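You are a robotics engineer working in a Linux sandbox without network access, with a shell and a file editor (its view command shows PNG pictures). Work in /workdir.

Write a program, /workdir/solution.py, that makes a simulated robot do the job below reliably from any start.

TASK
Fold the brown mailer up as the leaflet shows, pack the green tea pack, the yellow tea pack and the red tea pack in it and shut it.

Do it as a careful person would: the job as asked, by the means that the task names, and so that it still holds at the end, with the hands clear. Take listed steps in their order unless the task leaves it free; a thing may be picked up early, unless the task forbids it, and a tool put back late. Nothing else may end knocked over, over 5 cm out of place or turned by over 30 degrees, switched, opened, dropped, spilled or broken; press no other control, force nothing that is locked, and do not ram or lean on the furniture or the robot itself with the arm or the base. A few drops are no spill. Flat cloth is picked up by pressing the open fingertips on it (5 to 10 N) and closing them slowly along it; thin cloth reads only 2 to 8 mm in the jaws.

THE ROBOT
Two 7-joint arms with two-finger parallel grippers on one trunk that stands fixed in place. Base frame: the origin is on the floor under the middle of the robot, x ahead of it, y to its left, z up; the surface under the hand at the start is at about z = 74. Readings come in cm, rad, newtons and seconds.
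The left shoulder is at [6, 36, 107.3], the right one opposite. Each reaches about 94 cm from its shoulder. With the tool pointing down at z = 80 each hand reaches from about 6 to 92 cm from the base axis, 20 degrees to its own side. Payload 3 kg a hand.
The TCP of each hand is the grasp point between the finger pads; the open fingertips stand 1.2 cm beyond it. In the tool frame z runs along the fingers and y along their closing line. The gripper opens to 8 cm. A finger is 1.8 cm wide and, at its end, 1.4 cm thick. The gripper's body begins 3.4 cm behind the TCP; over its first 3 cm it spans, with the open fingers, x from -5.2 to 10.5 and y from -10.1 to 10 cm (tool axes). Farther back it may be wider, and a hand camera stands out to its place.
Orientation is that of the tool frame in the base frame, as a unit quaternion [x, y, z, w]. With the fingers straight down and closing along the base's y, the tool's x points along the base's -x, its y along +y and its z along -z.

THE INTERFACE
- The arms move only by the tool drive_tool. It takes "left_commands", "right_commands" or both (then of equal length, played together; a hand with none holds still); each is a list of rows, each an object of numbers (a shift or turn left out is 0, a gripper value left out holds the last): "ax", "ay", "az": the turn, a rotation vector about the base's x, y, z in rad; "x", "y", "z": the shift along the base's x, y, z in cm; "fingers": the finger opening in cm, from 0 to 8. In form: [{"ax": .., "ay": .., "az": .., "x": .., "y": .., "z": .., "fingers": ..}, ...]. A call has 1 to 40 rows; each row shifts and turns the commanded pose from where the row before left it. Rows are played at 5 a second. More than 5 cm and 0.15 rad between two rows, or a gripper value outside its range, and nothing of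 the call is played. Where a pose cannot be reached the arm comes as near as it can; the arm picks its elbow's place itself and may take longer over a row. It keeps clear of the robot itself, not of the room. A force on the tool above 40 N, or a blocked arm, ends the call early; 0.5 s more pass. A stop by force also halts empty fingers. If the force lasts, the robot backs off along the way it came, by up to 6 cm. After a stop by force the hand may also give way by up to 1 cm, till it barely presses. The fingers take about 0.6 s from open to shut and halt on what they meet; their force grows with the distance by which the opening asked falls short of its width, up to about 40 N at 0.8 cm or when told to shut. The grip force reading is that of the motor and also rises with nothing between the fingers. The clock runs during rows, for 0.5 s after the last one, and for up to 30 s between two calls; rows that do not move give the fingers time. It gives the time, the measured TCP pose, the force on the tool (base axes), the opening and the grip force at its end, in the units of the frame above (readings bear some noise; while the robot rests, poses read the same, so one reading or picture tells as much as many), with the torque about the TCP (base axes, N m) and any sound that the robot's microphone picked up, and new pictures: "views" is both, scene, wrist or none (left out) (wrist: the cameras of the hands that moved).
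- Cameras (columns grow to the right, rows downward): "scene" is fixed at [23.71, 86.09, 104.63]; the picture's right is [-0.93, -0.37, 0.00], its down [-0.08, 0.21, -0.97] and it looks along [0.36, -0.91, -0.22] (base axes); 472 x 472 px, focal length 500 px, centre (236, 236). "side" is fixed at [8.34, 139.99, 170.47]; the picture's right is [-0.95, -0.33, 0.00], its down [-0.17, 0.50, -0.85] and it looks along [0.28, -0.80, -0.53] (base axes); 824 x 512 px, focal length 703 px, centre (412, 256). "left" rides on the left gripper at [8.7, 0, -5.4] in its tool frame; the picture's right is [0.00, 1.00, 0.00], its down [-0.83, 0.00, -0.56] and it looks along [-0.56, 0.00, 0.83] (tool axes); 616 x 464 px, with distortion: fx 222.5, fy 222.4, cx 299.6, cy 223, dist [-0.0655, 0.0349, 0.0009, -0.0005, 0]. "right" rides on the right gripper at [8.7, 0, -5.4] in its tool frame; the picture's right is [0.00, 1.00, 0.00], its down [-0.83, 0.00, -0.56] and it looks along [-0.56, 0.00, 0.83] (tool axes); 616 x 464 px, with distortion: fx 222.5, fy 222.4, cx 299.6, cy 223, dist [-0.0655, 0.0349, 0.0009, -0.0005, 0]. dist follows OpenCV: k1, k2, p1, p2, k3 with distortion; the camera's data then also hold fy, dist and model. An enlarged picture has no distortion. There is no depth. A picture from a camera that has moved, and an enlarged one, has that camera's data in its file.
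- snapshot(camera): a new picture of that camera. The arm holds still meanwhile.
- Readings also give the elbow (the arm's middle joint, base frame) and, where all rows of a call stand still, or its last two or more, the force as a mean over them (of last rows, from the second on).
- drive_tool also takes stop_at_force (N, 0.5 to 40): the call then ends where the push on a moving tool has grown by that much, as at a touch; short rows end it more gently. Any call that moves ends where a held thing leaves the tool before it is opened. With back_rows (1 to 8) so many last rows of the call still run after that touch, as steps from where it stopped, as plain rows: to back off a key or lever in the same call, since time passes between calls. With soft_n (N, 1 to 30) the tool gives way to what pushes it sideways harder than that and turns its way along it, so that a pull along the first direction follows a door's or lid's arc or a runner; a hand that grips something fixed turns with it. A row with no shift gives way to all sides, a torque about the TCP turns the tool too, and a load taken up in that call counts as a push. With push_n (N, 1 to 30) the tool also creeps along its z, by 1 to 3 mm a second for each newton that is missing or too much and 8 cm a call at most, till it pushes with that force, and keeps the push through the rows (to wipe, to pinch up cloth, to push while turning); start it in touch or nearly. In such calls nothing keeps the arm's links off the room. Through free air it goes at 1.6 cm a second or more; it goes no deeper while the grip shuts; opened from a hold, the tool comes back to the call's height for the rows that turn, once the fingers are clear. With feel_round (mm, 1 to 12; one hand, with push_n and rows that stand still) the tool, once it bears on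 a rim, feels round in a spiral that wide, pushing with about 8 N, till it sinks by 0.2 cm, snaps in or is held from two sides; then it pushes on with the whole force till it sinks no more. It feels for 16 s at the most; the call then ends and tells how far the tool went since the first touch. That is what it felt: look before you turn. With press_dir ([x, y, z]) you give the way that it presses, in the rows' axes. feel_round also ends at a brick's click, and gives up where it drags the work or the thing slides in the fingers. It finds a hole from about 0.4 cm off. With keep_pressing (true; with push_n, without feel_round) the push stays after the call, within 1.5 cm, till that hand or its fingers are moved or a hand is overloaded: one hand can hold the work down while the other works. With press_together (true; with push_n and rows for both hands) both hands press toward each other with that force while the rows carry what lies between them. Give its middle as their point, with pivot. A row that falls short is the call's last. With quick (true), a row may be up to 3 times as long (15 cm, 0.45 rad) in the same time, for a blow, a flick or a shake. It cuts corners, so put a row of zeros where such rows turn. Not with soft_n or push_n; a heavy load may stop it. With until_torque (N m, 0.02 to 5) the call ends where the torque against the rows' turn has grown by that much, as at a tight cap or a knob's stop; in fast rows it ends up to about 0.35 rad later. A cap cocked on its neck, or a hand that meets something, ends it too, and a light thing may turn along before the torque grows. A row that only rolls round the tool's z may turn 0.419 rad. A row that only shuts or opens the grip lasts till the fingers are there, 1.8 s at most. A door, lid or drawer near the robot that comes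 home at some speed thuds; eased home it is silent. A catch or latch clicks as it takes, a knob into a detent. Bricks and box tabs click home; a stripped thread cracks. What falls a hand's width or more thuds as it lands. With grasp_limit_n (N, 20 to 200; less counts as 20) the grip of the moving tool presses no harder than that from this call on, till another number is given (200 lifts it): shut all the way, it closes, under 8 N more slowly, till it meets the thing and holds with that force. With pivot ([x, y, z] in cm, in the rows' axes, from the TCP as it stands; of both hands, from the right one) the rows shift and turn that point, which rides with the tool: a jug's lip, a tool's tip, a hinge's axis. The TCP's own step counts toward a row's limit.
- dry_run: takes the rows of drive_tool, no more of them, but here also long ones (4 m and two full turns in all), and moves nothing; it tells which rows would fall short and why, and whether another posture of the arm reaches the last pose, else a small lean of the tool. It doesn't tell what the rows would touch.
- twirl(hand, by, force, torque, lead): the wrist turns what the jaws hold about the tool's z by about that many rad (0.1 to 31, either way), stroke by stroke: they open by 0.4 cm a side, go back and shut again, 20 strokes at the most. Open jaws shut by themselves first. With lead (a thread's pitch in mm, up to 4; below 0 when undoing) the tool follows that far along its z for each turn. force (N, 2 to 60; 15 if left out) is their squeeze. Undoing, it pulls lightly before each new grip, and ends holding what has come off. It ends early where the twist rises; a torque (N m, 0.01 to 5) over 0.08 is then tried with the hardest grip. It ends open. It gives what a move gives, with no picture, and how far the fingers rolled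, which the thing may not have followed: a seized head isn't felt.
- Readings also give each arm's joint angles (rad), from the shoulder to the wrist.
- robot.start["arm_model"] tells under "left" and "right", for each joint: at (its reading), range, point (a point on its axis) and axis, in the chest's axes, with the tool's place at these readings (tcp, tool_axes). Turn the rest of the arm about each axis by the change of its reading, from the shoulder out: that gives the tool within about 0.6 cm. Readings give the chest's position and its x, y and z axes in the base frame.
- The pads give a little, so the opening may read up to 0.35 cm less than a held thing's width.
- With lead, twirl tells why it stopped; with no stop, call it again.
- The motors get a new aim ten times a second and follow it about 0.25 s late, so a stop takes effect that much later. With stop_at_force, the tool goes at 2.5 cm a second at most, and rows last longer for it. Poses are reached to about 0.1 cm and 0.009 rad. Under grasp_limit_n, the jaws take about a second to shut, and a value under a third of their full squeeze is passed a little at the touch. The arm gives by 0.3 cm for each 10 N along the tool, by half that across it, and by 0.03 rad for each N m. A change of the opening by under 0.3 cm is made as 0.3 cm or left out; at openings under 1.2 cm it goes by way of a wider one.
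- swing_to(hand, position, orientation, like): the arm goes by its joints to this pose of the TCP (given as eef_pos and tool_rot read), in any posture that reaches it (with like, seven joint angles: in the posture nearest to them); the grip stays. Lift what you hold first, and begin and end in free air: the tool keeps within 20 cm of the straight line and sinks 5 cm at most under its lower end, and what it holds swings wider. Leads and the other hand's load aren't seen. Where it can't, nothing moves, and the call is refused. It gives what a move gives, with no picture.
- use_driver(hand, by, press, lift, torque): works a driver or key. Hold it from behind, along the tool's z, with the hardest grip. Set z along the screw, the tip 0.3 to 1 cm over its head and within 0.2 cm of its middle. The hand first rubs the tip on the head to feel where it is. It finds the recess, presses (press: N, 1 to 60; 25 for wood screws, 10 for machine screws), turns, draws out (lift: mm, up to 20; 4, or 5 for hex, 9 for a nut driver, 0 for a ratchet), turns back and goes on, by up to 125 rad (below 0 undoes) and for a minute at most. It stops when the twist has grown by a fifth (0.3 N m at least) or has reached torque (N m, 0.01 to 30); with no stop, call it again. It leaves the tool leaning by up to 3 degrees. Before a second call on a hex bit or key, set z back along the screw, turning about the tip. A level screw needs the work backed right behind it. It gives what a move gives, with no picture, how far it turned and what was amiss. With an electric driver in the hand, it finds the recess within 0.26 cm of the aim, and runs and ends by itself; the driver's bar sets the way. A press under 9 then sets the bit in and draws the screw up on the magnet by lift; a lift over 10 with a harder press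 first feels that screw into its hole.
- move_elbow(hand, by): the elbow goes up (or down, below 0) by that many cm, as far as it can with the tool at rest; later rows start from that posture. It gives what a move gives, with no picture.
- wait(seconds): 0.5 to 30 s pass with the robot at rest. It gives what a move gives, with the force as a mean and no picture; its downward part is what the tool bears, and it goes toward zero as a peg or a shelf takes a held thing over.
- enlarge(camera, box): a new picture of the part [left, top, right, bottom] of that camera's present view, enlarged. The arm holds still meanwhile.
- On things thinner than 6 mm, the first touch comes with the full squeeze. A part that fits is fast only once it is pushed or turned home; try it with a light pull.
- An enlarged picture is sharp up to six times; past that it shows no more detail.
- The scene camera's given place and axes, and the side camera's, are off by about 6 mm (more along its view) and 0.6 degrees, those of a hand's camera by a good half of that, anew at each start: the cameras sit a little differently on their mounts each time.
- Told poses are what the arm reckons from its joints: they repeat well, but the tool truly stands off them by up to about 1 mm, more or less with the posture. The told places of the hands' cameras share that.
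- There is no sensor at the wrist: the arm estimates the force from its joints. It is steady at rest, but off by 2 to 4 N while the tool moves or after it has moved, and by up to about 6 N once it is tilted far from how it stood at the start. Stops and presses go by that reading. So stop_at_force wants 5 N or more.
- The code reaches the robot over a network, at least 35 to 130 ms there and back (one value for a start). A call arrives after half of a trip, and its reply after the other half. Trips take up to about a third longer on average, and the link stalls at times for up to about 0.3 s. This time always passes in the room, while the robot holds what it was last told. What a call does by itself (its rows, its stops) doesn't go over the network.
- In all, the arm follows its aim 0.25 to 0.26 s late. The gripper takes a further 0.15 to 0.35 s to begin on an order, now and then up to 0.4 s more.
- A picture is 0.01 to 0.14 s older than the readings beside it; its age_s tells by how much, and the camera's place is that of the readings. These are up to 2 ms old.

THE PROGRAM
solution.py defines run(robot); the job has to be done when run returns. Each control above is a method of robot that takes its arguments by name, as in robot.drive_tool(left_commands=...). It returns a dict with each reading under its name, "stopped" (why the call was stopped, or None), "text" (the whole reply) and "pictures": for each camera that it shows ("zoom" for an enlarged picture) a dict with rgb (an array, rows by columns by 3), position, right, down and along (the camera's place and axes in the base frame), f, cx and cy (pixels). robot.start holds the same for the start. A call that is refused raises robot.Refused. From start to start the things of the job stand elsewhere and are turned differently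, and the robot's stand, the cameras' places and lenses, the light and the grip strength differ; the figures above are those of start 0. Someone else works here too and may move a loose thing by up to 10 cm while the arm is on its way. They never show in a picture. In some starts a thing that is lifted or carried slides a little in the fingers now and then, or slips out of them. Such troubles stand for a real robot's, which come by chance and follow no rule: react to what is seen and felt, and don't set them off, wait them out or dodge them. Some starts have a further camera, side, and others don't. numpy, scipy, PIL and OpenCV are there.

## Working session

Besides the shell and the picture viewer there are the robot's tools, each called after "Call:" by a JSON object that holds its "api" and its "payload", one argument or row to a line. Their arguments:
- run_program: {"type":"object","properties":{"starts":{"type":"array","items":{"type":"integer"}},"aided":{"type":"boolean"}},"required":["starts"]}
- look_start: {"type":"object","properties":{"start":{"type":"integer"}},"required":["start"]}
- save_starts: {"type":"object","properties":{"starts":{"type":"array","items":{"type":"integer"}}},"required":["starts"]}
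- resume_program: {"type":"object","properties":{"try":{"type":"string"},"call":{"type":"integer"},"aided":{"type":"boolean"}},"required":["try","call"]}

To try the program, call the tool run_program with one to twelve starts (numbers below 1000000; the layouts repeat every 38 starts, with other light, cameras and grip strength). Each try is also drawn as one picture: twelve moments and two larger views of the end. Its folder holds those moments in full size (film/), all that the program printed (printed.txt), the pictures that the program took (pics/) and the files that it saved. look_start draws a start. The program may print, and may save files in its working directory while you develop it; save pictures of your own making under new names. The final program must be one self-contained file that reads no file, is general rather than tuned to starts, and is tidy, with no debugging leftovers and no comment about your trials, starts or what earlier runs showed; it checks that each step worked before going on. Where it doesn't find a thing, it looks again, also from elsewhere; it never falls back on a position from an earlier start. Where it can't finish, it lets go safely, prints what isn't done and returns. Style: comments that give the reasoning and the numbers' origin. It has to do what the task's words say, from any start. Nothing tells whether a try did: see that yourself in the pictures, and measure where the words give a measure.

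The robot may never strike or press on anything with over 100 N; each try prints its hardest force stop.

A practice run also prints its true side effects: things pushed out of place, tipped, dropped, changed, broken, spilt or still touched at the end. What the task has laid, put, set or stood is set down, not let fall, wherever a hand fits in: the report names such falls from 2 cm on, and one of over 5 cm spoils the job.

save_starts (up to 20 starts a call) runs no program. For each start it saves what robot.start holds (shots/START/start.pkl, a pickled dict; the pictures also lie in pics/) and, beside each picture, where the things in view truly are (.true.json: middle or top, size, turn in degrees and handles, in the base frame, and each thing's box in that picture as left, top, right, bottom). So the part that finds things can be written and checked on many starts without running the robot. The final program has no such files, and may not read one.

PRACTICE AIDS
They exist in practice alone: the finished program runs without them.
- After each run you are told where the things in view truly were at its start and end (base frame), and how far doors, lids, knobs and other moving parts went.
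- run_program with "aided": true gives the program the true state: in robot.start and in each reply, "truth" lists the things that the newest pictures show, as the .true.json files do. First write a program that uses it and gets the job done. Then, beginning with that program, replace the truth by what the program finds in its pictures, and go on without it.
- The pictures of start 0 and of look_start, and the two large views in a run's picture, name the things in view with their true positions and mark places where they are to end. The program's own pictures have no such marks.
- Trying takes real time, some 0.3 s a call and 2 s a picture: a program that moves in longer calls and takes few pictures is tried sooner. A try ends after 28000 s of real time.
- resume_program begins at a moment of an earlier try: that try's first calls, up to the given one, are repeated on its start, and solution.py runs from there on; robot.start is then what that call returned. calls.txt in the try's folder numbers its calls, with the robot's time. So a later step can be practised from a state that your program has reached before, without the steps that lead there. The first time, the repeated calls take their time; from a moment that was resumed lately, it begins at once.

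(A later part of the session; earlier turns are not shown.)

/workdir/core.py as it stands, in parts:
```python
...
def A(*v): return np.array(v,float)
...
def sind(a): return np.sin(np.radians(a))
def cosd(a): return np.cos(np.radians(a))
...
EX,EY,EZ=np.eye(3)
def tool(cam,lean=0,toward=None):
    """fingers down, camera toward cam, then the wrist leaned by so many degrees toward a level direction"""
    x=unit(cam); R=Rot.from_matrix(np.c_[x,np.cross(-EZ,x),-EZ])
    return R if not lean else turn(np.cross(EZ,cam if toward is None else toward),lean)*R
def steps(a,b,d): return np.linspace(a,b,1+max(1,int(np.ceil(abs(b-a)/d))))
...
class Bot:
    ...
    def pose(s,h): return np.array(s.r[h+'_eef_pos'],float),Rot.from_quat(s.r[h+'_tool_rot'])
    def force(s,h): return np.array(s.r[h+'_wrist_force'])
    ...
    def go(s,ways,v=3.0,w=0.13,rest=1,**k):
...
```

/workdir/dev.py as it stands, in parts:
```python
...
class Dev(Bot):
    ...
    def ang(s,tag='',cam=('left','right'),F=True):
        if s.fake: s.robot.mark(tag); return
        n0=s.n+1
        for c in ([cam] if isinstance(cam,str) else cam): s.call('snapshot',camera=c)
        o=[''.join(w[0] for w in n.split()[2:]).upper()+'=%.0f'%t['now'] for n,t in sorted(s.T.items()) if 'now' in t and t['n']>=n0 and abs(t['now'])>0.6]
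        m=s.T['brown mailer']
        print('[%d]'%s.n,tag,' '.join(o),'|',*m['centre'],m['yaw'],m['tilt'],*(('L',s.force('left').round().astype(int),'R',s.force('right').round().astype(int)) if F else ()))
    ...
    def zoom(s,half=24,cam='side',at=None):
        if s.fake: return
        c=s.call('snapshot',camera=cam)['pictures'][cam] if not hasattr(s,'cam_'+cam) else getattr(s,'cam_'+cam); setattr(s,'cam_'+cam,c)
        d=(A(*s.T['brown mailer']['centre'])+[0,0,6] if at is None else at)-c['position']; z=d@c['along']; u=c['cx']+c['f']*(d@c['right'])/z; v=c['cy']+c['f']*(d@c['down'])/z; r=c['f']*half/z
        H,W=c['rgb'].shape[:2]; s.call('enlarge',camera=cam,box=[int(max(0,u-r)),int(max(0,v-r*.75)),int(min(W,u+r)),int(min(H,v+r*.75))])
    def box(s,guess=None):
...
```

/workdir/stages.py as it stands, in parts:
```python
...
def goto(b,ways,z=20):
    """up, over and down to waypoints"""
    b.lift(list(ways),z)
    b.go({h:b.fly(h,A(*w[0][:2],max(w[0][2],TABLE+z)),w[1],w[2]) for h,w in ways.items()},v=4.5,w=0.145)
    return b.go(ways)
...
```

View /workdir/m1.png

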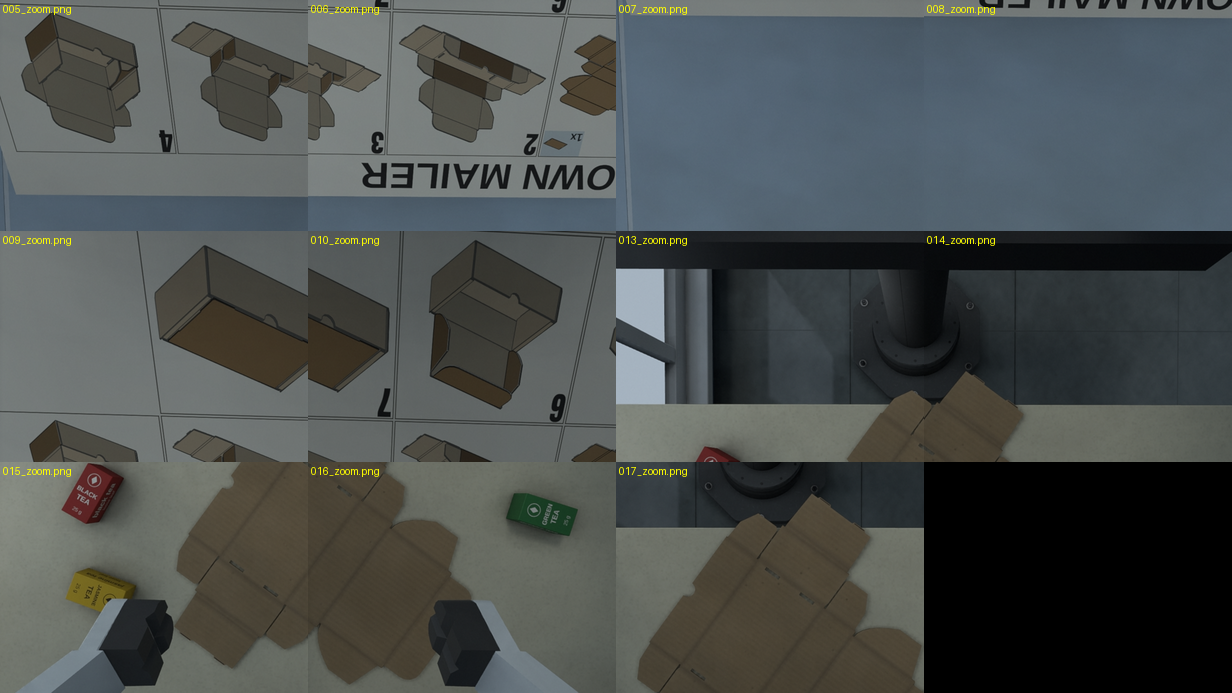

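```bash
cd /workdir && for r in runs/01[4-9]* runs/02[0-3]*; do echo "== $r"; cut -c1-150 $r/printed.txt | head -24; done
```

```text
== runs/014_start26
  off 2 left [-0.03  0.03  5.31] 0.006 
  off 2 right [-0.9   0.11  8.26] 0.006 
  off 3 left [-0.06  0.04  5.41] 0.005 
  off 4 right [-0.88  0.05  8.23] 0.005 
[5] under  | [59.0, -10.0, 74.1] -91.0 0 FL [2.8 2.5 0.1] FR [-5.4  1.9  1.6]
  off 6 right [-0.9   0.06  8.21] 0.005 
[7] 10  | [59.0, -10.0, 74.1] -91.0 0 FL [2.3 2.7 0. ] FR [-4.   1.4  0.2]
  off 8 right [-0.92  0.05  8.25] 0.005 
[9] 0  | [59.0, -10.0, 74.1] -91.0 0 FL [ 2.5  2.6 -0.2] FR [-4.2  0.8  3. ]
  off 10 right [-0.9   0.06  8.19] 0.005 
[11] 30  | [59.0, -10.0, 74.1] -91.0 0 FL [ 2.4  2.9 -0.2] FR [-4.5  1.6  0.4]
  off 12 right [-0.87  0.02  8.27] 0.005 
[13] 0  | [59.0, -10.0, 74.1] -91.0 0 FL [2.3 2.7 0. ] FR [-3.9  0.6  2.8]
  off 14 right [-0.88  0.1   8.21] 0.005 
[15] 60  | [59.0, -10.0, 74.1] -91.0 0 FL [ 2.3  2.6 -0.2] FR [-5.7  0.9  0.7]
  off 16 right [-0.88  0.06  8.18] 0.005 
[17] 20  | [59.0, -10.0, 74.1] -91.0 0 FL [ 2.2  2.6 -0.4] FR [-3.6  0.9  1.9]
  off 18 right [-0.93  0.04  8.23] 0.005 
[19] 90  | [59.0, -10.0, 74.1] -91.0 0 FL [2.1 2.8 0. ] FR [-5.5  1.7  1.6]
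  off 20 right [-0.88  0.11  8.2 ] 0.005 
[21] 40  | [59.0, -10.0, 74.1] -91.0 0 FL [2.7 2.5 0.1] FR [-2.5  0.6  2.6]
  off 22 right [-0.89  0.04  8.2 ] 0.005 
[23] 120  | [59.0, -10.0, 74.1] -91.0 0 FL [ 2.3  2.  -0.1] FR [-4.6  1.5  1.9]
  off 24 right [-0.85  0.09  8.2 ] 0.005 
== runs/015_start26
  off 2 left [-0.05 -0.04  5.3 ] 0.002 ['right hand out of reach, approached as far as the arm can: row 2 (row 2: joint 6 at its end (1 is at the shou
  off 2 right [-0.9   0.05  8.19] 0.004 ['right hand out of reach, approached as far as the arm can: row 2 (row 2: joint 6 at its end (1 is at the sho
t: 4.2
left_eef_pos: [61.08, -2.67, 81.93]
left_tool_rot: [0.702, 0.691, -0.124, 0.121]
left_wrist_force: [2.8, 0.5, -0.9]
left_torque: [-0.1, 0.44, 0.15]
left_opening: 4.0
left_finger_force: 0.0
left_joint angles: [0.159, 0.728, 0.442, 1.855, 0.056, 0.45, -1.159]
left_elbow: [31.7, 28.29, 125.88]
right_eef_pos: [42.58, -15.68, 81.96]
right_tool_rot: [0.009, 0.94, -0.005, 0.342]
right_wrist_force: [-3.3, 1.7, 1.7]
right_torque: [-0.18, -0.3, 0.1]
right_opening: 0.0
right_finger_force: 23.9
right_joint angles: [-1.34, -0.768, 2.119, 2.869, -0.058, -0.572, 1.133]
right_elbow: [7.11, -10.01, 127.09]
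right hand out of reach, approached as far as the arm can: row 2 (row 2: joint 6 at its end (1 is at the shoulder); short by 1.7 cm and 0.0 rad)
left joints allow a turn about the tool's z of: [3.142, -3.665]
right joints allow a turn about the tool's z of: [1.222, -4.887]
chest position: [-0.01, -0.01, 107.3]
chest axes: [[1.0, 0.0, 0.0], [0.0, 1.0, 0.0], [0.0, 0.0, 1.0]]
== runs/016_start26
[5] under  | [59.1, -10.1, 74.1] -91.0 0 FL [0.4 4.9 7.3] FR [-4.   0.9  1.5]
[7] 10 FW=4 LBE=1 LFE=1 LLW=1 LOW=1 | [59.3, -10.1, 74.3] -90.0 1 FL [2.5 4.  7.1] FR [-3.  -0.3 -1. ]
[9] 0 FW=1 LBE=1 LFE=1 LLW=1 LOW=1 | [59.3, -10.1, 74.1] -90.0 0 FL [2.8 3.7 6.3] FR [-2.6  0.6  2.7]
[11] 30 BW=1 FW=8 LBE=6 LFE=5 LLW=3 LOW=6 | [59.7, -10.1, 75.2] -88.0 6 FL [4.7 2.8 8.8] FR [-7.4 -1.1 -1.5]
[13] 0 FW=1 LBE=1 LFE=1 LLW=1 LOW=1 | [59.6, -10.1, 74.1] -88.0 0 FL [3.1 3.3 6.1] FR [-2.8  0.8  3.4]
[15] 60 FW=1 LBE=1 LFE=1 LLW=1 LOW=1 | [59.6, -10.1, 74.1] -88.0 0 FL [2.9 3.4 6.1] FR [-4.2  1.1 -0.2]
[17] 20 FW=1 LBE=1 LFE=1 LLW=1 LOW=1 | [59.6, -10.1, 74.1] -88.0 0 FL [2.9 3.4 6.4] FR [-2.4  1.3  2.2]
[19] 90 FW=1 LBE=1 LFE=1 LLW=1 LOW=1 | [59.6, -10.1, 74.1] -88.0 0 FL [2.5 3.4 6.4] FR [-3.9  0.3  1.4]
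[21] 40 FW=1 LBE=1 LFE=1 LLW=1 LOW=1 | [59.6, -10.1, 74.1] -88.0 0 FL [2.5 3.5 6.4] FR [-1.7  1.3  3.7]
[23] 120 FW=1 LBE=1 LFE=1 LOW=1 | [59.6, -10.1, 74.1] -88.0 0 FL [2.3 3.6 6.4] FR [-3.9  1.9  2.3]
[25] 50 FW=1 LBE=1 LFE=1 LLW=1 LOW=1 | [59.6, -10.1, 74.1] -88.0 0 FL [2.3 3.6 6.4] FR [-2.2  1.   2.3]
[27] free FW=1 LBE=1 LFE=1 LLW=1 LOW=1 | [59.6, -10.1, 74.1] -88.0 0 FL [2.3 3.4 6.3] FR [-3.1  1.3  1.3]
[29] 10s FW=1 LBE=1 LFE=1 LLW=1 LOW=1 | [59.6, -10.1, 74.1] -88.0 0 FL [2.3 3.3 6.6] FR [-3.1  1.2  1.2]
[31] 40s FW=1 LBE=1 LFE=1 LLW=1 LOW=1 | [59.6, -10.1, 74.1] -88.0 0 FL [2.1 3.4 6.5] FR [-3.   1.1  1.1]
== runs/017_start26
[6] under  | [59.1, -10.1, 74.1] -91.0 0 FL [-1.3  4.6  6.9] FR [-4.2  0.7  1.6]
[8] 10 FW=8 | [59.2, -10.1, 74.1] -90.0 0 FL [2.2 2.4 5.2] FR [-5.6 -0.3 -1.6]
[10] 0 FW=2 | [59.2, -10.1, 74.1] -90.0 0 FL [2.  2.3 5.2] FR [-4.9  1.3  1.9]
[12] 30 BW=1 FW=24 | [59.3, -10.1, 74.2] -90.0 1 FL [3.9 2.4 6.1] FR [-6.9  0.8 -2.9]
[14] 0 FW=8 | [59.3, -10.1, 74.1] -90.0 0 FL [3.8 2.  4.3] FR [-1.7  0.2  3.5]
[16] 60 FW=53 | [59.5, -10.0, 74.2] -90.0 0 FL [5.3 2.9 4.6] FR [-6.2 -0.1 -3.2]
[18] 10 FW=25 | [59.5, -10.0, 74.1] -90.0 0 FL [4.1 3.1 4.6] FR [-1.5 -0.5  2.2]
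[20] 90 FW=82 | [59.5, -10.1, 74.1] -89.0 0 FL [4.6 2.7 4.4] FR [-7.1  0.4  0.5]
[22] 20 FW=41 | [59.5, -10.1, 74.1] -89.0 0 FL [4.  2.8 4.7] FR [-1.5  1.4  1.8]
[24] 105 FW=98 | [59.5, -10.1, 74.1] -89.0 0 FL [3.9 2.9 4.6] FR [-7.2  0.3  1.8]
[26] 20 FW=50 | [59.5, -10.1, 74.1] -89.0 0 FL [3.7 3.  4.7] FR [-1.3  1.   2.5]
[28] free FW=50 | [59.4, -10.1, 74.1] -89.0 0 FL [3.7 3.  4.8] FR [-1.9  1.1  0.3]
[30] 30s FW=50 | [59.4, -10.1, 74.1] -89.0 0 FL [3.3 3.2 5.2] FR [-1.8  0.8  0.1]
== runs/018_start26
[1]  FW=50 | [59.4, -10.1, 74.1] -89.0 0 FL [3.7 3.1 4.8] FR [-1.9  1.   0.3]
  off 3 left [-1.6   0.16 -0.44] 0.009 ['left hand out of reach, approached as far as the arm can: row 2 (row 2: the arm is stretched; short by 1.4 cm
  off 4 left [-1.66  0.13  0.91] 0.01 ['left hand out of reach, approached as far as the arm can: row 1 (row 1: the arm is stretched; short by 0.3 cm 
[6] 105 FW=49 | [61.1, -10.0, 74.2] -89.0 0 FL [ 2.1  2.5 -3.8] FR [-3.2  1.2  1.5]
[8] 30s FW=49 | [61.1, -10.0, 74.2] -89.0 0 FL [ 2.   2.4 -3.6] FR [-3.2  0.9  1.4]
[10] back FW=48 | [61.1, -10.0, 74.2] -89.0 0 FL [ 1.5  2.7 -3.4] FR [-1.7  0.   1.6]
[12] 125 FW=48 | [61.1, -10.0, 74.2] -89.0 0 FL [ 1.6  2.9 -3.8] FR [-4.  -0.2  2. ]
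[14] back FW=48 | [61.1, -10.0, 74.2] -89.0 0 FL [ 1.5  3.1 -3.8] FR [-2.1  0.9  2.1]
[16] 140 FW=48 | [61.2, -10.1, 74.2] -89.0 0 FL [ 0.6  2.  -3.6] FR [-4.1  0.7  0.9]
[18] back FW=48 | [61.2, -10.1, 74.2] -89.0 0 FL [ 0.9  2.3 -3.3] FR [-1.9  0.8  1.7]
[20] 150 FW=48 | [61.2, -10.1, 74.2] -89.0 0 FL [ 1.3  2.3 -2.9] FR [-3.3 -0.2  1.5]
  off 21 left [-8.87 -9.94 -3.89] 0.008 ['left hand out of reach, approached as far as the arm can: row 1 (row 1: the arm is stretched; short by 1.7 c
[22] released FW=48 | [61.2, -10.1, 74.2] -89.0 0 FL [ 1.6  2.8 -2.8] FR [-3.4 -0.1  1.5]
  off 23 right [-2.02  0.03  1.09] 0.002 ['right hand out of reach, approached as far as the arm can: row 2 (row 2: the arm would meet the other arm; 
[24] 165 FW=48 | [61.2, -10.1, 74.2] -89.0 0 FL [ 1.5  2.6 -2.7] FR [-3.3 -0.1  1.5]
  off 25 right [-2.3   0.02  2.  ] 0.002 ['right hand out of reach, approached as far as the arm can: row 1 (row 1: the arm would meet the other arm; 
[26] 176 FW=48 | [61.2, -10.1, 74.2] -89.0 0 FL [ 1.6  2.7 -2.7] FR [-3.3 -0.3  1.4]
  off 27 right [ 6.71  0.18 -1.24] 0.002 ['right hand out of reach, approached as far as the arm can: row 1 (row 1: the arm would meet the other arm; 
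[28] back FW=48 | [61.2, -10.1, 74.2] -89.0 0 FL [ 1.5  2.7 -2.8] FR [-3.2 -0.2  1.4]
== runs/019_start26
[1]  FW=50 | [59.4, -10.1, 74.1] -89.0 0 FL [3.7 3.1 4.8] FR [-1.9  1.   0.3]
[7] 105 FW=101 | [59.6, -10.1, 74.2] -89.0 0 FL [-0.2  3.2 12.9] FR [-7.2  0.3  2.4]
[9] 30s FW=101 | [59.7, -10.1, 74.1] -89.0 0 FL [ 1.5  2.4 12.6] FR [-6.3  0.   2.2]
[11] back FW=59 | [59.7, -10.1, 74.1] -89.0 0 FL [ 1.6  2.5 12.6] FR [-2.9  1.3  2.7]
[13] 125 FW=121 | [59.7, -10.1, 74.1] -89.0 0 FL [ 1.8  2.4 12.4] FR [-7.5 -0.6  4.2]
[15] back FW=65 | [59.7, -10.1, 74.1] -89.0 0 FL [ 1.5  2.6 12.7] FR [-1.5  0.   1.5]
[17] 140 FW=136 LFE=-3 RFE=-3 | [59.7, -10.1, 74.1] -89.0 0 FL [ 2.2  2.2 12.3] FR [-8.1  0.5  6.2]
[19] back FW=73 LFE=-1 RFE=-1 | [59.7, -10.1, 74.1] -89.0 0 FL [ 1.7  2.3 12.6] FR [-2.2  0.8  2. ]
  STOP 20 stopped in row 29 (left hand): the force on the tool passed its limit at 40 N (the readings are from after the stop); the commanded pose is 
[21] 155 FW=138 LFE=-6 RFE=-6 | [60.0, -10.2, 74.1] -88.0 0 FL [ 2.1  2.3 -1.7] FR [-2.8  0.4  5. ]
[23] released FW=138 LFE=-5 RFE=-5 | [60.0, -10.2, 74.1] -88.0 0 FL [1.9 3.8 0.1] FR [-3.3 -1.5  5.1]
[25] 165 FW=146 LFE=-19 RFE=-19 | [61.4, -10.1, 74.1] -89.0 0 FL [ 2.9  3.2 -0.7] FR [-10.6   0.5  21.5]
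  STOP 26 stopped in row 6 (right hand): the force on the tool passed its limit at 40 N (the readings are from after the stop); the commanded pose is 
[27] 176 FW=146 LFE=-23 RFE=-23 | [61.8, -10.1, 74.1] -89.0 0 FL [ 2.   3.5 -1. ] FR [-4.2  0.9  8.9]
[29] back FW=85 LFE=-10 RFE=-10 | [63.0, -10.1, 74.1] -88.0 0 FL [ 2.3  3.5 -1.2] FR [-2.   1.6  2.5]
== runs/020_start26
[1]  FW=53 | [59.5, -10.0, 74.2] -90.0 0 FL [5.3 2.9 4.6] FR [-6.2 -0.1 -3.2]
  off 2 right [-1.97  0.02  1.26] 0.005 ['right hand out of reach, approached as far as the arm can: row 11 (row 11: the arm would meet the other arm;
  off 3 right [4.65 0.02 1.17] 0.005 ['right hand out of reach, approached as far as the arm can: row 1 (row 1: the arm would meet the other arm; shor
[4] back FW=107 | [59.5, -10.1, 74.1] -89.0 0 FL [4.9 2.3 4.4] FR [-7.2  0.5  2.1]
  off 5 right [-1.83  0.    1.09] 0.004 ['right hand out of reach, approached as far as the arm can: row 11 (row 11: the arm would meet the other arm;
[7] [5] FW=110 | [59.5, -10.0, 74.1] -89.0 0 FL [4.  3.1 4.9] FR [-6.6  1.1  3. ]
  off 8 right [4.81 0.01 1.04] 0.003 ['right hand out of reach, approached as far as the arm can: row 1 (row 1: the arm would meet the other arm; shor
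[9] back FW=110 | [59.5, -10.0, 74.1] -89.0 0 FL [3.9 3.1 4.9] FR [-6.7  1.1  3. ]
  off 10 right [-1.83 -0.08  1.04] 0.005 ['right hand out of reach, approached as far as the arm can: row 11 (row 11: the arm would meet the other arm
[12] [10] FW=110 | [59.5, -10.1, 74.1] -89.0 0 FL [3.7 3.  5.5] FR [-8.   2.   2.8]
  off 13 right [ 4.81 -0.09  0.95] 0.005 ['right hand out of reach, approached as far as the arm can: row 1 (row 1: the arm would meet the other arm; 
[14] back FW=110 | [59.5, -10.1, 74.1] -89.0 0 FL [3.7 3.2 5.3] FR [-8.1  1.9  2.8]
  off 15 right [-1.87  0.    1.06] 0.005 ['right hand out of reach, approached as far as the arm can: row 11 (row 11: the arm would meet the other arm
[17] [15] FW=109 | [59.5, -10.1, 74.1] -89.0 0 FL [3.6 3.1 5.2] FR [-6.3 -0.7  2.4]
  off 18 right [4.74 0.01 0.96] 0.005 ['right hand out of reach, approached as far as the arm can: row 1 (row 1: the arm would meet the other arm; sho
[19] back FW=109 | [59.5, -10.1, 74.1] -89.0 0 FL [3.5 3.1 5.5] FR [-6.3 -0.6  2.4]
  off 20 right [-1.93  0.02  1.11] 0.004 ['right hand out of reach, approached as far as the arm can: row 11 (row 11: the arm would meet the other arm
[22] [30] FW=108 | [59.5, -10.1, 74.1] -89.0 0 FL [3.3 3.  5.5] FR [-6.3  0.6  2.7]
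  off 23 right [4.71 0.   1.04] 0.004 ['right hand out of reach, approached as far as the arm can: row 1 (row 1: the arm would meet the other arm; sho
[24] back FW=108 | [59.5, -10.1, 74.1] -89.0 0 FL [3.5 2.9 5.5] FR [-6.2  0.6  2.6]
  off 25 right [-1.87 -0.03  1.15] 0.005 ['right hand out of reach, approached as far as the arm can: row 11 (row 11: the arm would meet the other arm
[28] [30, 30] FW=109 | [59.5, -10.1, 74.1] -89.0 0 FL [3.3 2.8 5.5] FR [-5.7  0.9  2.5]
  off 29 right [ 4.75 -0.05  1.05] 0.005 ['right hand out of reach, approached as far as the arm can: row 1 (row 1: the arm would meet the other arm; 
[30] back FW=109 | [59.5, -10.1, 74.1] -89.0 0 FL [3.3 2.7 5.4] FR [-5.7  1.   2.6]
== runs/021_start26
[1]  FW=59 | [59.7, -10.1, 74.1] -89.0 0 FL [ 1.4  2.6 12.6] FR [-3.   1.3  2.8]
[3] 30 FW=59 | [59.7, -10.1, 74.1] -89.0 0 FL [ 1.7  2.7 12.6] FR [-2.9  1.3  2.9]
[5] back FW=59 | [59.7, -10.1, 74.1] -89.0 0 FL [ 1.7  2.5 12.5] FR [-2.4  1.7  2.3]
[9] 60 FW=100 | [59.7, -10.1, 74.1] -89.0 0 FL [ 2.9  2.2 12. ] FR [-6.9  0.8  1.6]
[11] back FW=59 | [59.7, -10.1, 74.1] -89.0 0 FL [ 2.7  2.4 12.2] FR [-2.6  0.9  2.5]
[17] 120 FW=100 | [59.8, -10.1, 74.1] -89.0 0 FL [ 3.2  2.  11.7] FR [-4.7  0.4  1.8]
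[19] back FW=59 | [59.8, -10.1, 74.1] -89.0 0 FL [ 3.1  2.2 11.8] FR [-1.7  1.3  2.5]
[23] free FW=59 | [59.7, -10.1, 74.2] -89.0 0 FL [ 0.5  1.2 -2.9] FR [-1.1 -0.9  0.8]
[27] pinch FW=59 | [59.7, -10.1, 74.2] -89.0 0 FL [ 0.8  0.6 -1.9] FR [-3.8  0.3  1.6]
[29] 0 FW=124 | [59.6, -10.1, 74.1] -89.0 0 FL [ 0.6  0.3 -2.3] FR [ 0.9 -0.1  0.7]
[32] back FW=66 | [59.7, -10.1, 74.2] -89.0 0 FL [ 0.9  1.  -1.8] FR [0.  1.8 0.7]
[36] 5 FW=125 | [59.6, -10.0, 74.1] -89.0 0 FL [ 0.5  1.  -2.1] FR [0.9 0.3 5.8]
[39] back FW=73 | [59.8, -10.0, 74.2] -89.0 0 FL [ 0.8  1.2 -3.1] FR [ 0.4 -0.3  0.3]
[43] 10 FW=125 | [59.6, -10.0, 74.1] -89.0 0 FL [ 0.6  1.4 -3. ] FR [3.5 1.3 6.6]
[46] back FW=74 | [59.7, -10.0, 74.2] -89.0 0 FL [ 0.8  1.8 -2.4] FR [-0.1 -0.1  0.8]
[50] 15 FW=126 | [59.5, -10.0, 74.1] -89.0 0 FL [ 0.1  3.1 -1.9] FR [ 5.   1.1 10.1]
[53] back FW=74 | [59.7, -10.0, 74.2] -89.0 0 FL [ 0.4  2.4 -1.7] FR [-0.3 -1.7  0.2]
[57] 30 FW=126 | [59.4, -9.9, 74.1] -89.0 0 FL [ 0.6  1.8 -1.9] FR [6.1 1.  9.8]
[60] back FW=75 | [59.6, -9.9, 74.2] -89.0 0 FL [ 0.1  2.5 -1.6] FR [ 0.1 -0.4  0. ]
[65] 60 FW=128 | [59.1, -9.9, 74.1] -89.0 0 FL [-0.1  2.9 -1.3] FR [ 5.9  1.1 11. ]
[68] back FW=76 | [59.7, -9.9, 74.2] -89.0 0 FL [ 0.4  4.1 -1.2] FR [-0.7 -0.2  0.4]
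  off 69 right [0.06 0.11 1.05] 0.005 []
  STOP 70 stopped in row 2 (right hand): the force on the tool passed its limit at 43 N (the readings are from after the stop); the commanded pose is 
[75] 120 FW=83 | [60.1, -9.9, 74.3] -89.0 1 FL [ 1.3  3.  -1. ] FR [-0.5  0.7  0.6]
== runs/022_start26
side by side right hand would fall short: row 20, 21, 22, 23, 24, 25, 26, 27, 28, 29, 30, 31, 32, 33, 34, 35, 36 (row 20: the arm would meet the other
end to side right hand would fall short: row 27, 28, 29, 30, 31, 32, 33, 34, 35, 36 (row 27: the arm would meet the other arm; short by 1.0 cm and 0.0
end to end right hand would fall short: row 27, 28, 29, 30, 31, 32, 33, 34, 35, 36 (row 27: the arm would meet the other arm; short by 1.0 cm and 0.0 
V30 every row is in reach
V30 other every row is in reach
T right hand would fall short: row 26, 27, 28, 29, 30 (row 26: the arm would meet the other arm; short by 0.9 cm and 0.0 rad; no clear posture reaches
== runs/023_start26
Traceback (most recent call last):
  File "solution.py", line 203, in run
    raise_front(b,F); park(b,'right'); F=b.box(F)
    ~~~~~~~~~~~^^^^^
  File "solution.py", line 164, in raise_front
    goto(b,{'left':F.at((-2.5,-1.5,1.5),H,lowH,8),'right':F.at((3,-13.5,1.5),P(22),(-.9,0,1.2),0)},12)
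                   ^^^^
AttributeError: 'function' object has no attribute 'at'
```

```bash
cd /workdir && for r in runs/00[6-9]* runs/01[0-3]*; do echo "== $r"; awk '/^def run/{f=1} f' $r/solution.py | cut -c1-170 | head -16; echo --; cut -c1-140 $r/printed.txt | head -9; done
```

```text
== runs/006_start3
def run(robot):
    b=Bot(robot); b.boxframe()
    # box axes: tool x along -Y (toward robot) when R=D0
    D0=frame([0,0,-1],[-1,0,0])
    # left holds floor, leaning to the left (-X), fingers closing along Y
    RL=Ry(-40)*frame([0,0,-1],[0,1,0])*Rz(180)
    RL=Ry(-40)*frame([0,0,-1],[0,-1,0])
    print(RL.as_matrix().round(2))
    b.go(left=b.tip((-7,3,12),Ry(-40)*D0,g=0))
    b.go(left=b.tip((-7,3,2),Ry(-40)*D0,g=0))
    b.go(left=b.tip((-7,3,-1),Ry(-40)*D0),stop_at_force=8)
    print(b.pose('left')[0],b.F('left'),b.extra())
    b.ang('held')
    # right: closed fingers, y along box Y
    RR=frame([0,0,-1],[0,1,0])
    b.go(right=b.tip((6,-14,12),RR,g=0))
--
[[ 0.77  0.    0.64]
 [ 0.   -1.    0.  ]
 [ 0.64  0.   -0.77]]
  STOP 2 stopped in row 3 (left hand): the force on the tool passed its limit at 40 N (the readings are from after the stop); the commanded 
  STOP 3 stopped in row 1 (left hand): the force on the tool changed by as much as was asked; the commanded pose now lies on the row's line,
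[50.74  8.44 77.64] [ 0.7 -1.6  1.7] ['stops so far: 1, the hardest at 40 N', "stopped in row 1 (left hand): the force on the tool changed b
[4] held  | [47.5, 0.9, 74.2] -92.0 0 FL [ 0.7 -1.6  1.7] FR [-1.4 -0.7 -0.1]
  STOP 7 stopped in row 1 (right hand): the force on the tool changed by as much as was asked; the commanded pose now lies on the row's line
[33.23 -4.71 75.25] [-1.1 -0.6  0.6] ['stops so far: 1, the hardest at 40 N', "stopped in row 1 (right hand): the force on the tool changed 
== runs/007_start3
def run(robot):
    b=Bot(robot); b.boxframe()
    RL=Ry(-20)*frame([0,0,-1],[0,1,0])
    RR=frame([0,0,-1],[0,-1,0])
    b.go(left=b.tip((-7,0,12),RL,g=0),right=b.tip((7,-14,12),RR,g=0))
    b.go(left=b.tip((-7,0,1.5),RL,g=0),right=b.tip((7,-14,1),RR,g=0))
    b.go(left=b.tip((-7,0,-1),RL),stop_at_force=6)
    print(b.pose('left')[0],b.F('left'))
    p,R=b.cmd['left']; b.go(left=(p-[0,0,.4],R),hold=2)
    print(b.pose('left')[0],b.F('left'))
    b.go(right=b.tip((7,-14,0.08),RR),hold=2)
    off=(0,-1.35,1.2)
    for y in (-11.9,-11.7,-11.55,-11.4):
        b.go(right=b.tip((7,y,0.08),RR,off),hold=2)
        print(y,b.pose('right')[0],b.F('right'),b.F('left'))
    b.ang('pushed','right')
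--
  STOP 3 stopped in row 1 (left hand): the force on the tool passed its limit at 40 N (the readings are from after the stop); the commanded 
[47.92  8.32 75.77] [ 0.4 -2.1  3.7]
[47.84  8.27 75.73] [-2.5 -1.  12.4]
-11.9 [33.99 -5.71 75.32] [-1.  -1.  -0.1] [-2.3 -1.1 12.3]
-11.7 [34.11 -5.78 75.34] [-1.1 -0.8  0. ] [-2.5 -1.2 12.3]
-11.55 [34.27 -5.77 75.35] [-2.5 -0.9 -0.4] [-2.  -1.2 12.1]
-11.4 [34.44 -5.81 75.34] [-4.  -1.8  0.6] [-1. -1. 12.]
[10] pushed  | [47.6, 0.8, 74.1] -92.0 0 FL [-1. -1. 12.] FR [-4.  -1.8  0.6]
[12] 10  | [47.6, 0.8, 74.1] -92.0 0 FL [-1.2 -0.9 12.2] FR [-1.7 -1.2  0.2]
== runs/008_start3
def run(robot):
    b=Bot(robot); b.boxframe()
    RL=Ry(-20)*frame([0,0,-1],[0,1,0])
    RR=frame([0,0,-1],[0,-1,0])
    b.go(left=b.tip((-7,0,12),RL,g=0),right=b.tip((7,-14,12),RR,g=0))
    b.go(left=b.tip((-7,0,1.5),RL,g=0),right=b.tip((7,-14,1),RR,g=0))
    b.go(left=b.tip((-7,0,-0.2),RL),v=0.4,hold=2)
    print(b.pose('left')[0],b.F('left'))
    b.go(right=b.tip((7,-14,0.03),RR),hold=2)
    off=(0,-1.35,1.2)
    for y in (-11.7,-11.4,-11.2):
        b.go(right=b.tip((7,y,0.03),RR,off),hold=2,v=.5)
        print(y,b.pose('right')[0],b.F('right'),b.F('left'))
    for z in (0.3,0.6,1.0):
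        b.go(right=b.tip((7,-11.2+z*z/11,z),RR,off),hold=2,v=.1)
        b.ang(('back',z),'right')
--
  off 3 left [0.1  0.06 0.81] 0.006 
[47.86  8.27 75.74] [-5.6  0.1 19.9]
-11.7 [34.16 -5.68 75.31] [ 0.  -0.7 -0.6] [-5.3  0.  19.8]
-11.4 [34.31 -5.73 75.32] [-3.1 -2.7  0.3] [-4.   0.  19.3]
-11.2 [34.51 -5.78 75.31] [-4.1 -2.4 -0.2] [-2.4  0.  18.4]
[9] ('back', 0.3) FW=2 | [47.7, 0.8, 74.1] -92.0 0 FL [-2.2  0.1 18.5] FR [-3.6 -2.3 -1.2]
[11] ('back', 0.6) FW=4 | [47.8, 0.8, 74.1] -91.0 0 FL [-1.8  0.2 18.4] FR [-4.3 -2.6 -2.2]
[13] ('back', 1.0)  | [47.8, 0.8, 74.1] -91.0 0 FL [-0.6  0.1 18.5] FR [-1.  -1.3 -0.8]
[15] free  | [47.8, 0.8, 74.1] -91.0 0 FL [-0.4  0.  18.5] FR [-1.3 -0.5  0.7]
== runs/009_start3
def run(robot):
    b=Bot(robot); b.boxframe()
    D0=frame([0,0,-1],[-1,0,0])
    b.go(left=b.tip((0,2,12),D0,g=8))
    b.go(left=b.tip((0,2,1),D0,g=8),hold=1)
    print(b.pose('left')[0],b.F('left'))
    for z in (0.3,0.2,0.1):
        b.go(left=b.tip((0,2,z),D0),v=0.4,hold=2)
        print(z,b.pose('left')[0],b.F('left'))
    b.go(left=b.tip((0,0,0.1),D0),v=0.5); b.ang('drag 2 slow','left')
    b.go(left=b.tip((0,-2,0.1),D0),v=2); b.ang('drag 4 fast','left')
    b.go(left=b.tip((0,-5,0.2),D0),v=1); b.ang('drag 7','left')
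    b.go(left=b.tip((0,-8,0.2),D0),v=1); b.ang('drag 10','left')
    b.go(left=b.tip((0,-8,10),D0),views='both')
--
[49.49  0.77 76.19] [ 0.9 -1.1  0.2]
0.3 [49.49  0.77 75.58] [ 0.7 -0.8  2. ]
0.2 [49.49  0.77 75.57] [-0.4  0.4  5.4]
0.1 [49.49  0.77 75.57] [-1.2  1.2  7.8]
[7] drag 2 slow  | [46.8, 0.7, 74.1] -92.0 0 FL [ 2.4 -2.7  6.9] FR [-0.9  0.3  0.6]
[9] drag 4 fast  | [46.1, 0.7, 74.1] -92.0 0 FL [3.1 0.  7.4] FR [-0.4  0.2 -0.1]
[11] drag 7  | [45.1, 0.7, 74.1] -92.0 0 FL [ 0.1 -1.9  6.6] FR [-0.4  0.1  0. ]
[13] drag 10  | [44.2, 0.7, 74.1] -92.0 0 FL [ 1.8 -0.9  6. ] FR [-0.6  0.   0.3]
== runs/010_start3
def run(robot):
    b=Bot(robot); b.boxframe()
    D0=frame([0,0,-1],[-1,0,0])
    for tilt in (-12,-25,-40):
        R=Rx(tilt)*D0; off=(-0.8,0,1.2)
        b.go(left=b.tip((0,3,5),R,off,g=8))
        b.go(left=b.tip((0,3,1),R,off,g=8),hold=1)
        b.go(left=b.tip((0,3,0.1),R,off),v=0.4,hold=2)
        print(tilt,b.pose('left')[0],b.F('left'))
        b.go(left=b.tip((0,0,0.1),R,off),v=1); b.ang('drag 3','left')
        b.go(left=b.tip((0,0,3),R,off),v=1); b.boxframe()
    b.go(left=b.tip((0,0,10),D0),views='both')
--
-12 [49.99  0.69 75.7 ] [-1.8  0.1  5.9]
[5] drag 3  | [46.4, 0.8, 74.1] -92.0 0 FL [ 2.6 -0.6  7. ] FR [-1.4  0.9 -0.7]
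-25 [49.23  0.68 75.79] [-3.7  1.8  5.7]
[11] drag 3  | [45.3, 0.8, 74.1] -92.0 0 FL [ 1.3 -1.2  6.7] FR [-0.9  1.  -1. ]
-40 [48.45  0.67 75.8 ] [-2.1  1.5  6.1]
[17] drag 3  | [43.7, 0.8, 74.1] -91.0 0 FL [3.2 0.5 7.9] FR [-1.  -0.6 -0.6]
== runs/011_start3
def run(robot):
    b=Bot(robot); b.boxframe()
    RL=Ry(-20)*frame([0,0,-1],[0,1,0])
    RR=frame([0,0,-1],[0,-1,0])
    b.go(left=b.tip((-4,1,12),RL,g=7),right=b.tip((5,-14,12),RR,g=0))
    b.go(left=b.tip((-4,1,1.5),RL),right=b.tip((5,-14,1),RR))
    b.go(left=b.tip((-4,1,-0.3),RL),v=0.4,hold=2)
    print(b.pose('left')[0],b.F('left'))
    b.go(right=b.tip((5,-14,0.03),RR),hold=2)
    off=(0,-1.35,1.2)
    for y in (-11.7,-11.3,-11.0):
        b.go(right=b.tip((5,y,0.03),RR,off),hold=2,v=.5)
        print(y,b.pose('right')[0],b.F('right'),b.F('left'))
    r=5.1; a0=0
    for a1 in (5,10,20,30,45,60,75):
        b.go(right=[b.tip((5,-5.91-(r+min(a,.6)*.5)*np.cos(a),0.03+5.5*np.sin(a)*(1-.12*a)),RR,off) for a in np.radians(np.arange(a0+2.5,a1+1,2.5))],hold=2)
--
  off 3 left [-0.03 -0.02  0.9 ] 0.002 
[48.62  5.15 75.73] [-6.6  1.3 21.6]
-11.7 [34.31 -3.7  75.28] [ 0.4 -0.5 -0.9] [-6.4  1.3 21.6]
  STOP 6 stopped in row 3 (left hand): the force on the tool passed its limit at 40 N (the readings are from after the stop); the commanded 
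-11.3 [34.45 -3.76 75.29] [ 0.1  0.1 -0.7] [ 0.1 -1.2  2.5]
  STOP 7 stopped in row 3 (right hand): the force on the tool passed its limit at 40 N (the readings are from after the stop); the commanded
-11.0 [34.7  -3.74 75.23] [-0.1  0.2 -0.3] [-0.5 -1.4  3.1]
[9] 5  | [48.3, 1.0, 74.1] -90.0 0 FL [-0.4 -1.4  2.1] FR [-0.6 -0.4 -0.4]
[11] 10  | [48.3, 1.0, 74.1] -90.0 0 FL [-0.4 -1.5  1.9] FR [-1.3 -0.7  0. ]
== runs/012_start3
def run(robot):
    b=Bot(robot); b.boxframe()
    RL=Ry(-20)*frame([0,0,-1],[0,1,0])
    RR=Ry(8)*frame([0,0,-1],[0,-1,0])
    b.go(left=b.tip((-7,0,12),RL,g=7),right=b.tip((7,-14,12),RR,g=0))
    b.go(left=b.tip((-7,0,1.5),RL),right=b.tip((7,-14,1),RR))
    b.go(left=b.tip((-7,0,-0.2),RL),v=0.4,hold=2)
    print(b.pose('left')[0],b.F('left'),b.r['left_joint angles'],b.r['right_joint angles'])
    off=(0.7,-1.35,1.2)
    b.go(right=b.tip((7,-13,0.06),RR,off),hold=2,v=.5)
    for y in (-11.7,-11.3,-11.0):
        b.go(right=b.tip((7,y,0.06),RR,off),hold=2,v=.3)
        print(y,b.pose('right')[0],b.F('right'),b.F('left'))
    print(b.r['left_joint angles'],b.r['right_joint angles'])
    r=5.1; a0=0
    for a1 in (5,10,20,30,45,60,75):
--
  off 3 left [0.08 0.07 0.81] 0.008 
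[47.84  8.28 75.74] [-5.6 -0.4 19.9] [0.082, 0.571, 0.485, 2.393, 0.604, 0.094, -1.719] [0.576, 0.387, 0.274, 2.7, 0.319, -0.04, -1.03]
  STOP 5 stopped in row 4 (right hand): the force on the tool passed its limit at 40 N (the readings are from after the stop); the commanded
-11.7 [33.39 -5.15 75.35] [-1.8 -0.7  0.5] [-0.4 -1.   4.1]
-11.3 [34.66 -5.29 75.35] [-1.6  0.2 -0.7] [-0.1 -1.6  2.2]
-11.0 [34.92 -5.3  75.35] [-2.4 -0.8 -0.6] [-0.1 -1.4  2.2]
[0.079, 0.571, 0.489, 2.395, 0.604, 0.094, -1.719] [0.586, 0.431, 0.241, 2.642, 0.298, -0.026, -1.033]
[9] 5  | [48.1, 1.0, 74.1] -91.0 0 FL [-0.5 -1.7  2.3] FR [-1.4 -0.8 -1.3]
[11] 10  | [48.1, 1.0, 74.1] -91.0 0 FL [-0.7 -1.8  2.4] FR [-1.7 -0.9 -1.2]
== runs/013_start3
def run(robot):
    b=Bot(robot); b.ang('','left'); b.boxframe()
    D0=frame([0,0,-1],[-1,0,0])
    R=Rx(-40)*D0; off=(-0.8,0,1.2)
    b.go(left=b.tip((0,3,5),R,off,g=8))
    b.go(left=b.tip((0,3,1),R,off,g=8),hold=1)
    b.go(left=b.tip((0,3,0.1),R,off),v=0.4,hold=2)
    b.go(left=b.tip((0,-4,0.1),R,off),v=1)
    b.go(left=b.tip((0,-4,6),R,off),v=1); b.ang('drag','left'); b.boxframe()
    RL=Ry(-20)*frame([0,0,-1],[0,1,0])
    RR=Ry(8)*frame([0,0,-1],[0,-1,0])
    b.go(left=b.tip((-7,1,12),RL,g=6),right=b.tip((7,-16,12),RR,g=0))
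    b.go(left=b.tip((-7,1,1.5),RL),right=b.tip((7,-15,1),RR))
    b.go(left=b.tip((-7,1,0.),RL),v=0.4,hold=2)
    print(b.pose('left')[0],b.F('left'))
    off=(0,-1.35,0.8)
--
[1]   | [43.6, 0.8, 74.1] -91.0 0 FL [-2.8  0.1  1.2] FR [-1.  -0.2 -1.2]
[7] drag  | [38.9, 0.7, 74.1] -91.0 0 FL [-2.3  0.4  0.1] FR [-1.2  0.7 -0.6]
  off 10 left [0.01 0.02 0.57] 0.006 
[40.04  8.11 75.7 ] [-4.2  0.9 20.1]
-11.7 [25.74 -6.17 74.85] [-1.6  0.   0.1] [-4.1  0.8 20. ]
-11.3 [25.94 -6.22 74.84] [-6.8 -3.4  1.2] [-2.8  0.7 19.6]
  STOP 14 stopped in row 3 (left hand): the force on the tool passed its limit at 40 N (the readings are from after the stop); the commanded
-11.0 [26.28 -6.26 74.8 ] [-1.8 -0.8  0.2] [-2.   0.1  4.3]
[16] 5  | [39.3, 0.9, 74.2] -89.0 0 FL [-2.6 -0.8  1.9] FR [-1.3 -0.6 -0.5]
```

```bash
cd /workdir && cat >> stages.py <<'EOF'
def settle(b,h,p,R):
    """reach p in told coordinates despite the servo's small offset"""
    b.go({h:(p,R)},v=0.5,rest=2); e=p-b.pose(h)[0]
    if abs(e[2])>0.03: b.go({h:(p+A(0,0,np.clip(e[2],-.15,.15)),R)},rest=2)
    return b.aim[h][0][2]-p[2]
def edge_lift(b,h,F,hinge,out,L,R,off,g,end,marks=(),squeeze=0.3,depth=1.2):
    hinge=A(*hinge,0.15); out=A(*out,0)
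    at=lambda r,z:F.at(hinge*[1,1,0]+out*r+EZ*z,R,off,g)
    goto(b,{h:at(L+0.8,1.0)},10)
    b.go({h:at(L+0.8,-0.12)},v=0.4,rest=2)
    z0=b.pose(h)[0][2]-at(L+0.8,0)[0][2]; print('table',round(z0,2),b.force(h))
    dz=z0+0.06; dz+=settle(b,h,*at(L+0.8,dz)[:2]); print('hover',round(b.pose(h)[0][2]-at(0,z0)[0][2],2),b.force(h))
    b.go({h:at(L-squeeze,dz)},v=0.25,rest=2); b.ang('edge',h)
    def arc(a): return at((L-squeeze-0.3*min(a/25,1))*cosd(a)+0.15*sind(a),dz+L*sind(a)-depth*np.clip((a-25)/40,0,1))
    a0=0
    for a1 in (*marks,end):
        b.go({h:[arc(a) for a in steps(a0,a1,np.degrees(0.4/L))[1:]]}); b.ang('lift %d'%a1,h); a0=a1
EOF
cat > e.py <<'EOF'
def run(robot):
    b=Dev(robot); F=b.box()
    H=tool(-EX,15); low=(0.8,0,1.2)
    goto(b,{'left':F.at((-5,-6,1.5),H,low,8)},12)
    b.go({'left':F.at((-5,-6,0.05),H,low)},v=0.4,rest=2); b.ang('hold','left')
    edge_lift(b,'right',F,(9.48,-8.3),(1,0),5.47,tool(-EY,4,EX),(0,4,1.2) if tool(-EY).apply(EY)[0]>0 else (0,-4,1.2),8,90,(10,25,50))
    b.zoom()
    b.go({'right':F.at((16,-8.3,10),tool(-EY))})
    b.go({'left':F.at((-5,-6,2),H,low)}); F=b.box(F)
    b.go({'left':F.at((-5,0,2),H,low)}); b.go({'left':F.at((-5,0,0.05),H,low)},v=0.4,rest=2)
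    edge_lift(b,'right',F,(9.83,0),(1,0),12.07,tool(EX,0),(-0.9,0,1.2),0,90,(5,15,30,60))
    b.zoom()
EOF
./mk && python fake.py 59 -10 -91
```

```text
hold           L 0.81 j4 R 9.00 j0 hand-hand 19.0 wrists 35 body-z 2.8 t=7
table -0.12 [0. 0. 0.]
hover 0.06 [0. 0. 0.]
edge           L 9.00 j0 R 0.35 j4 hand-hand 1.6 wrists 17 body-z 4.0 t=16
lift 10        L 9.00 j0 R 0.58 j4 hand-hand 1.4 wrists 16 body-z 4.4 t=17
lift 25        L 9.00 j0 R 0.57 j4 hand-hand 1.0 wrists 16 body-z 5.4 t=19
lift 50        L 9.00 j0 R 0.58 j4 hand-hand 0.1 wrists 15 body-z 6.6 t=20
lift 90        L 9.00 j0 R 0.58 j4 hand-hand -1.0 wrists 12 body-z 7.7 t=23
table -0.12 [0. 0. 0.]
hover 0.06 [0. 0. 0.]
edge           L 0.88 j2 R 0.49 j4 hand-hand 0.5 wrists 15 body-z 2.8 t=38
lift 5         L 9.00 j0 R 0.78 j4 hand-hand 17.8 wrists 28 body-z 4.9 t=40
lift 15        L 9.00 j0 R 0.76 j4 hand-hand 17.4 wrists 28 body-z 5.9 t=42
lift 30        L 9.00 j0 R 0.75 j4 hand-hand 16.7 wrists 27 body-z 8.0 t=44
lift 60        L 9.00 j0 R 0.75 j4 hand-hand 13.7 wrists 24 body-z 10.7 t=48
lift 90        L 9.00 j0 R 0.77 j4 hand-hand 9.2 wrists 19 body-z 14.1 t=52
```

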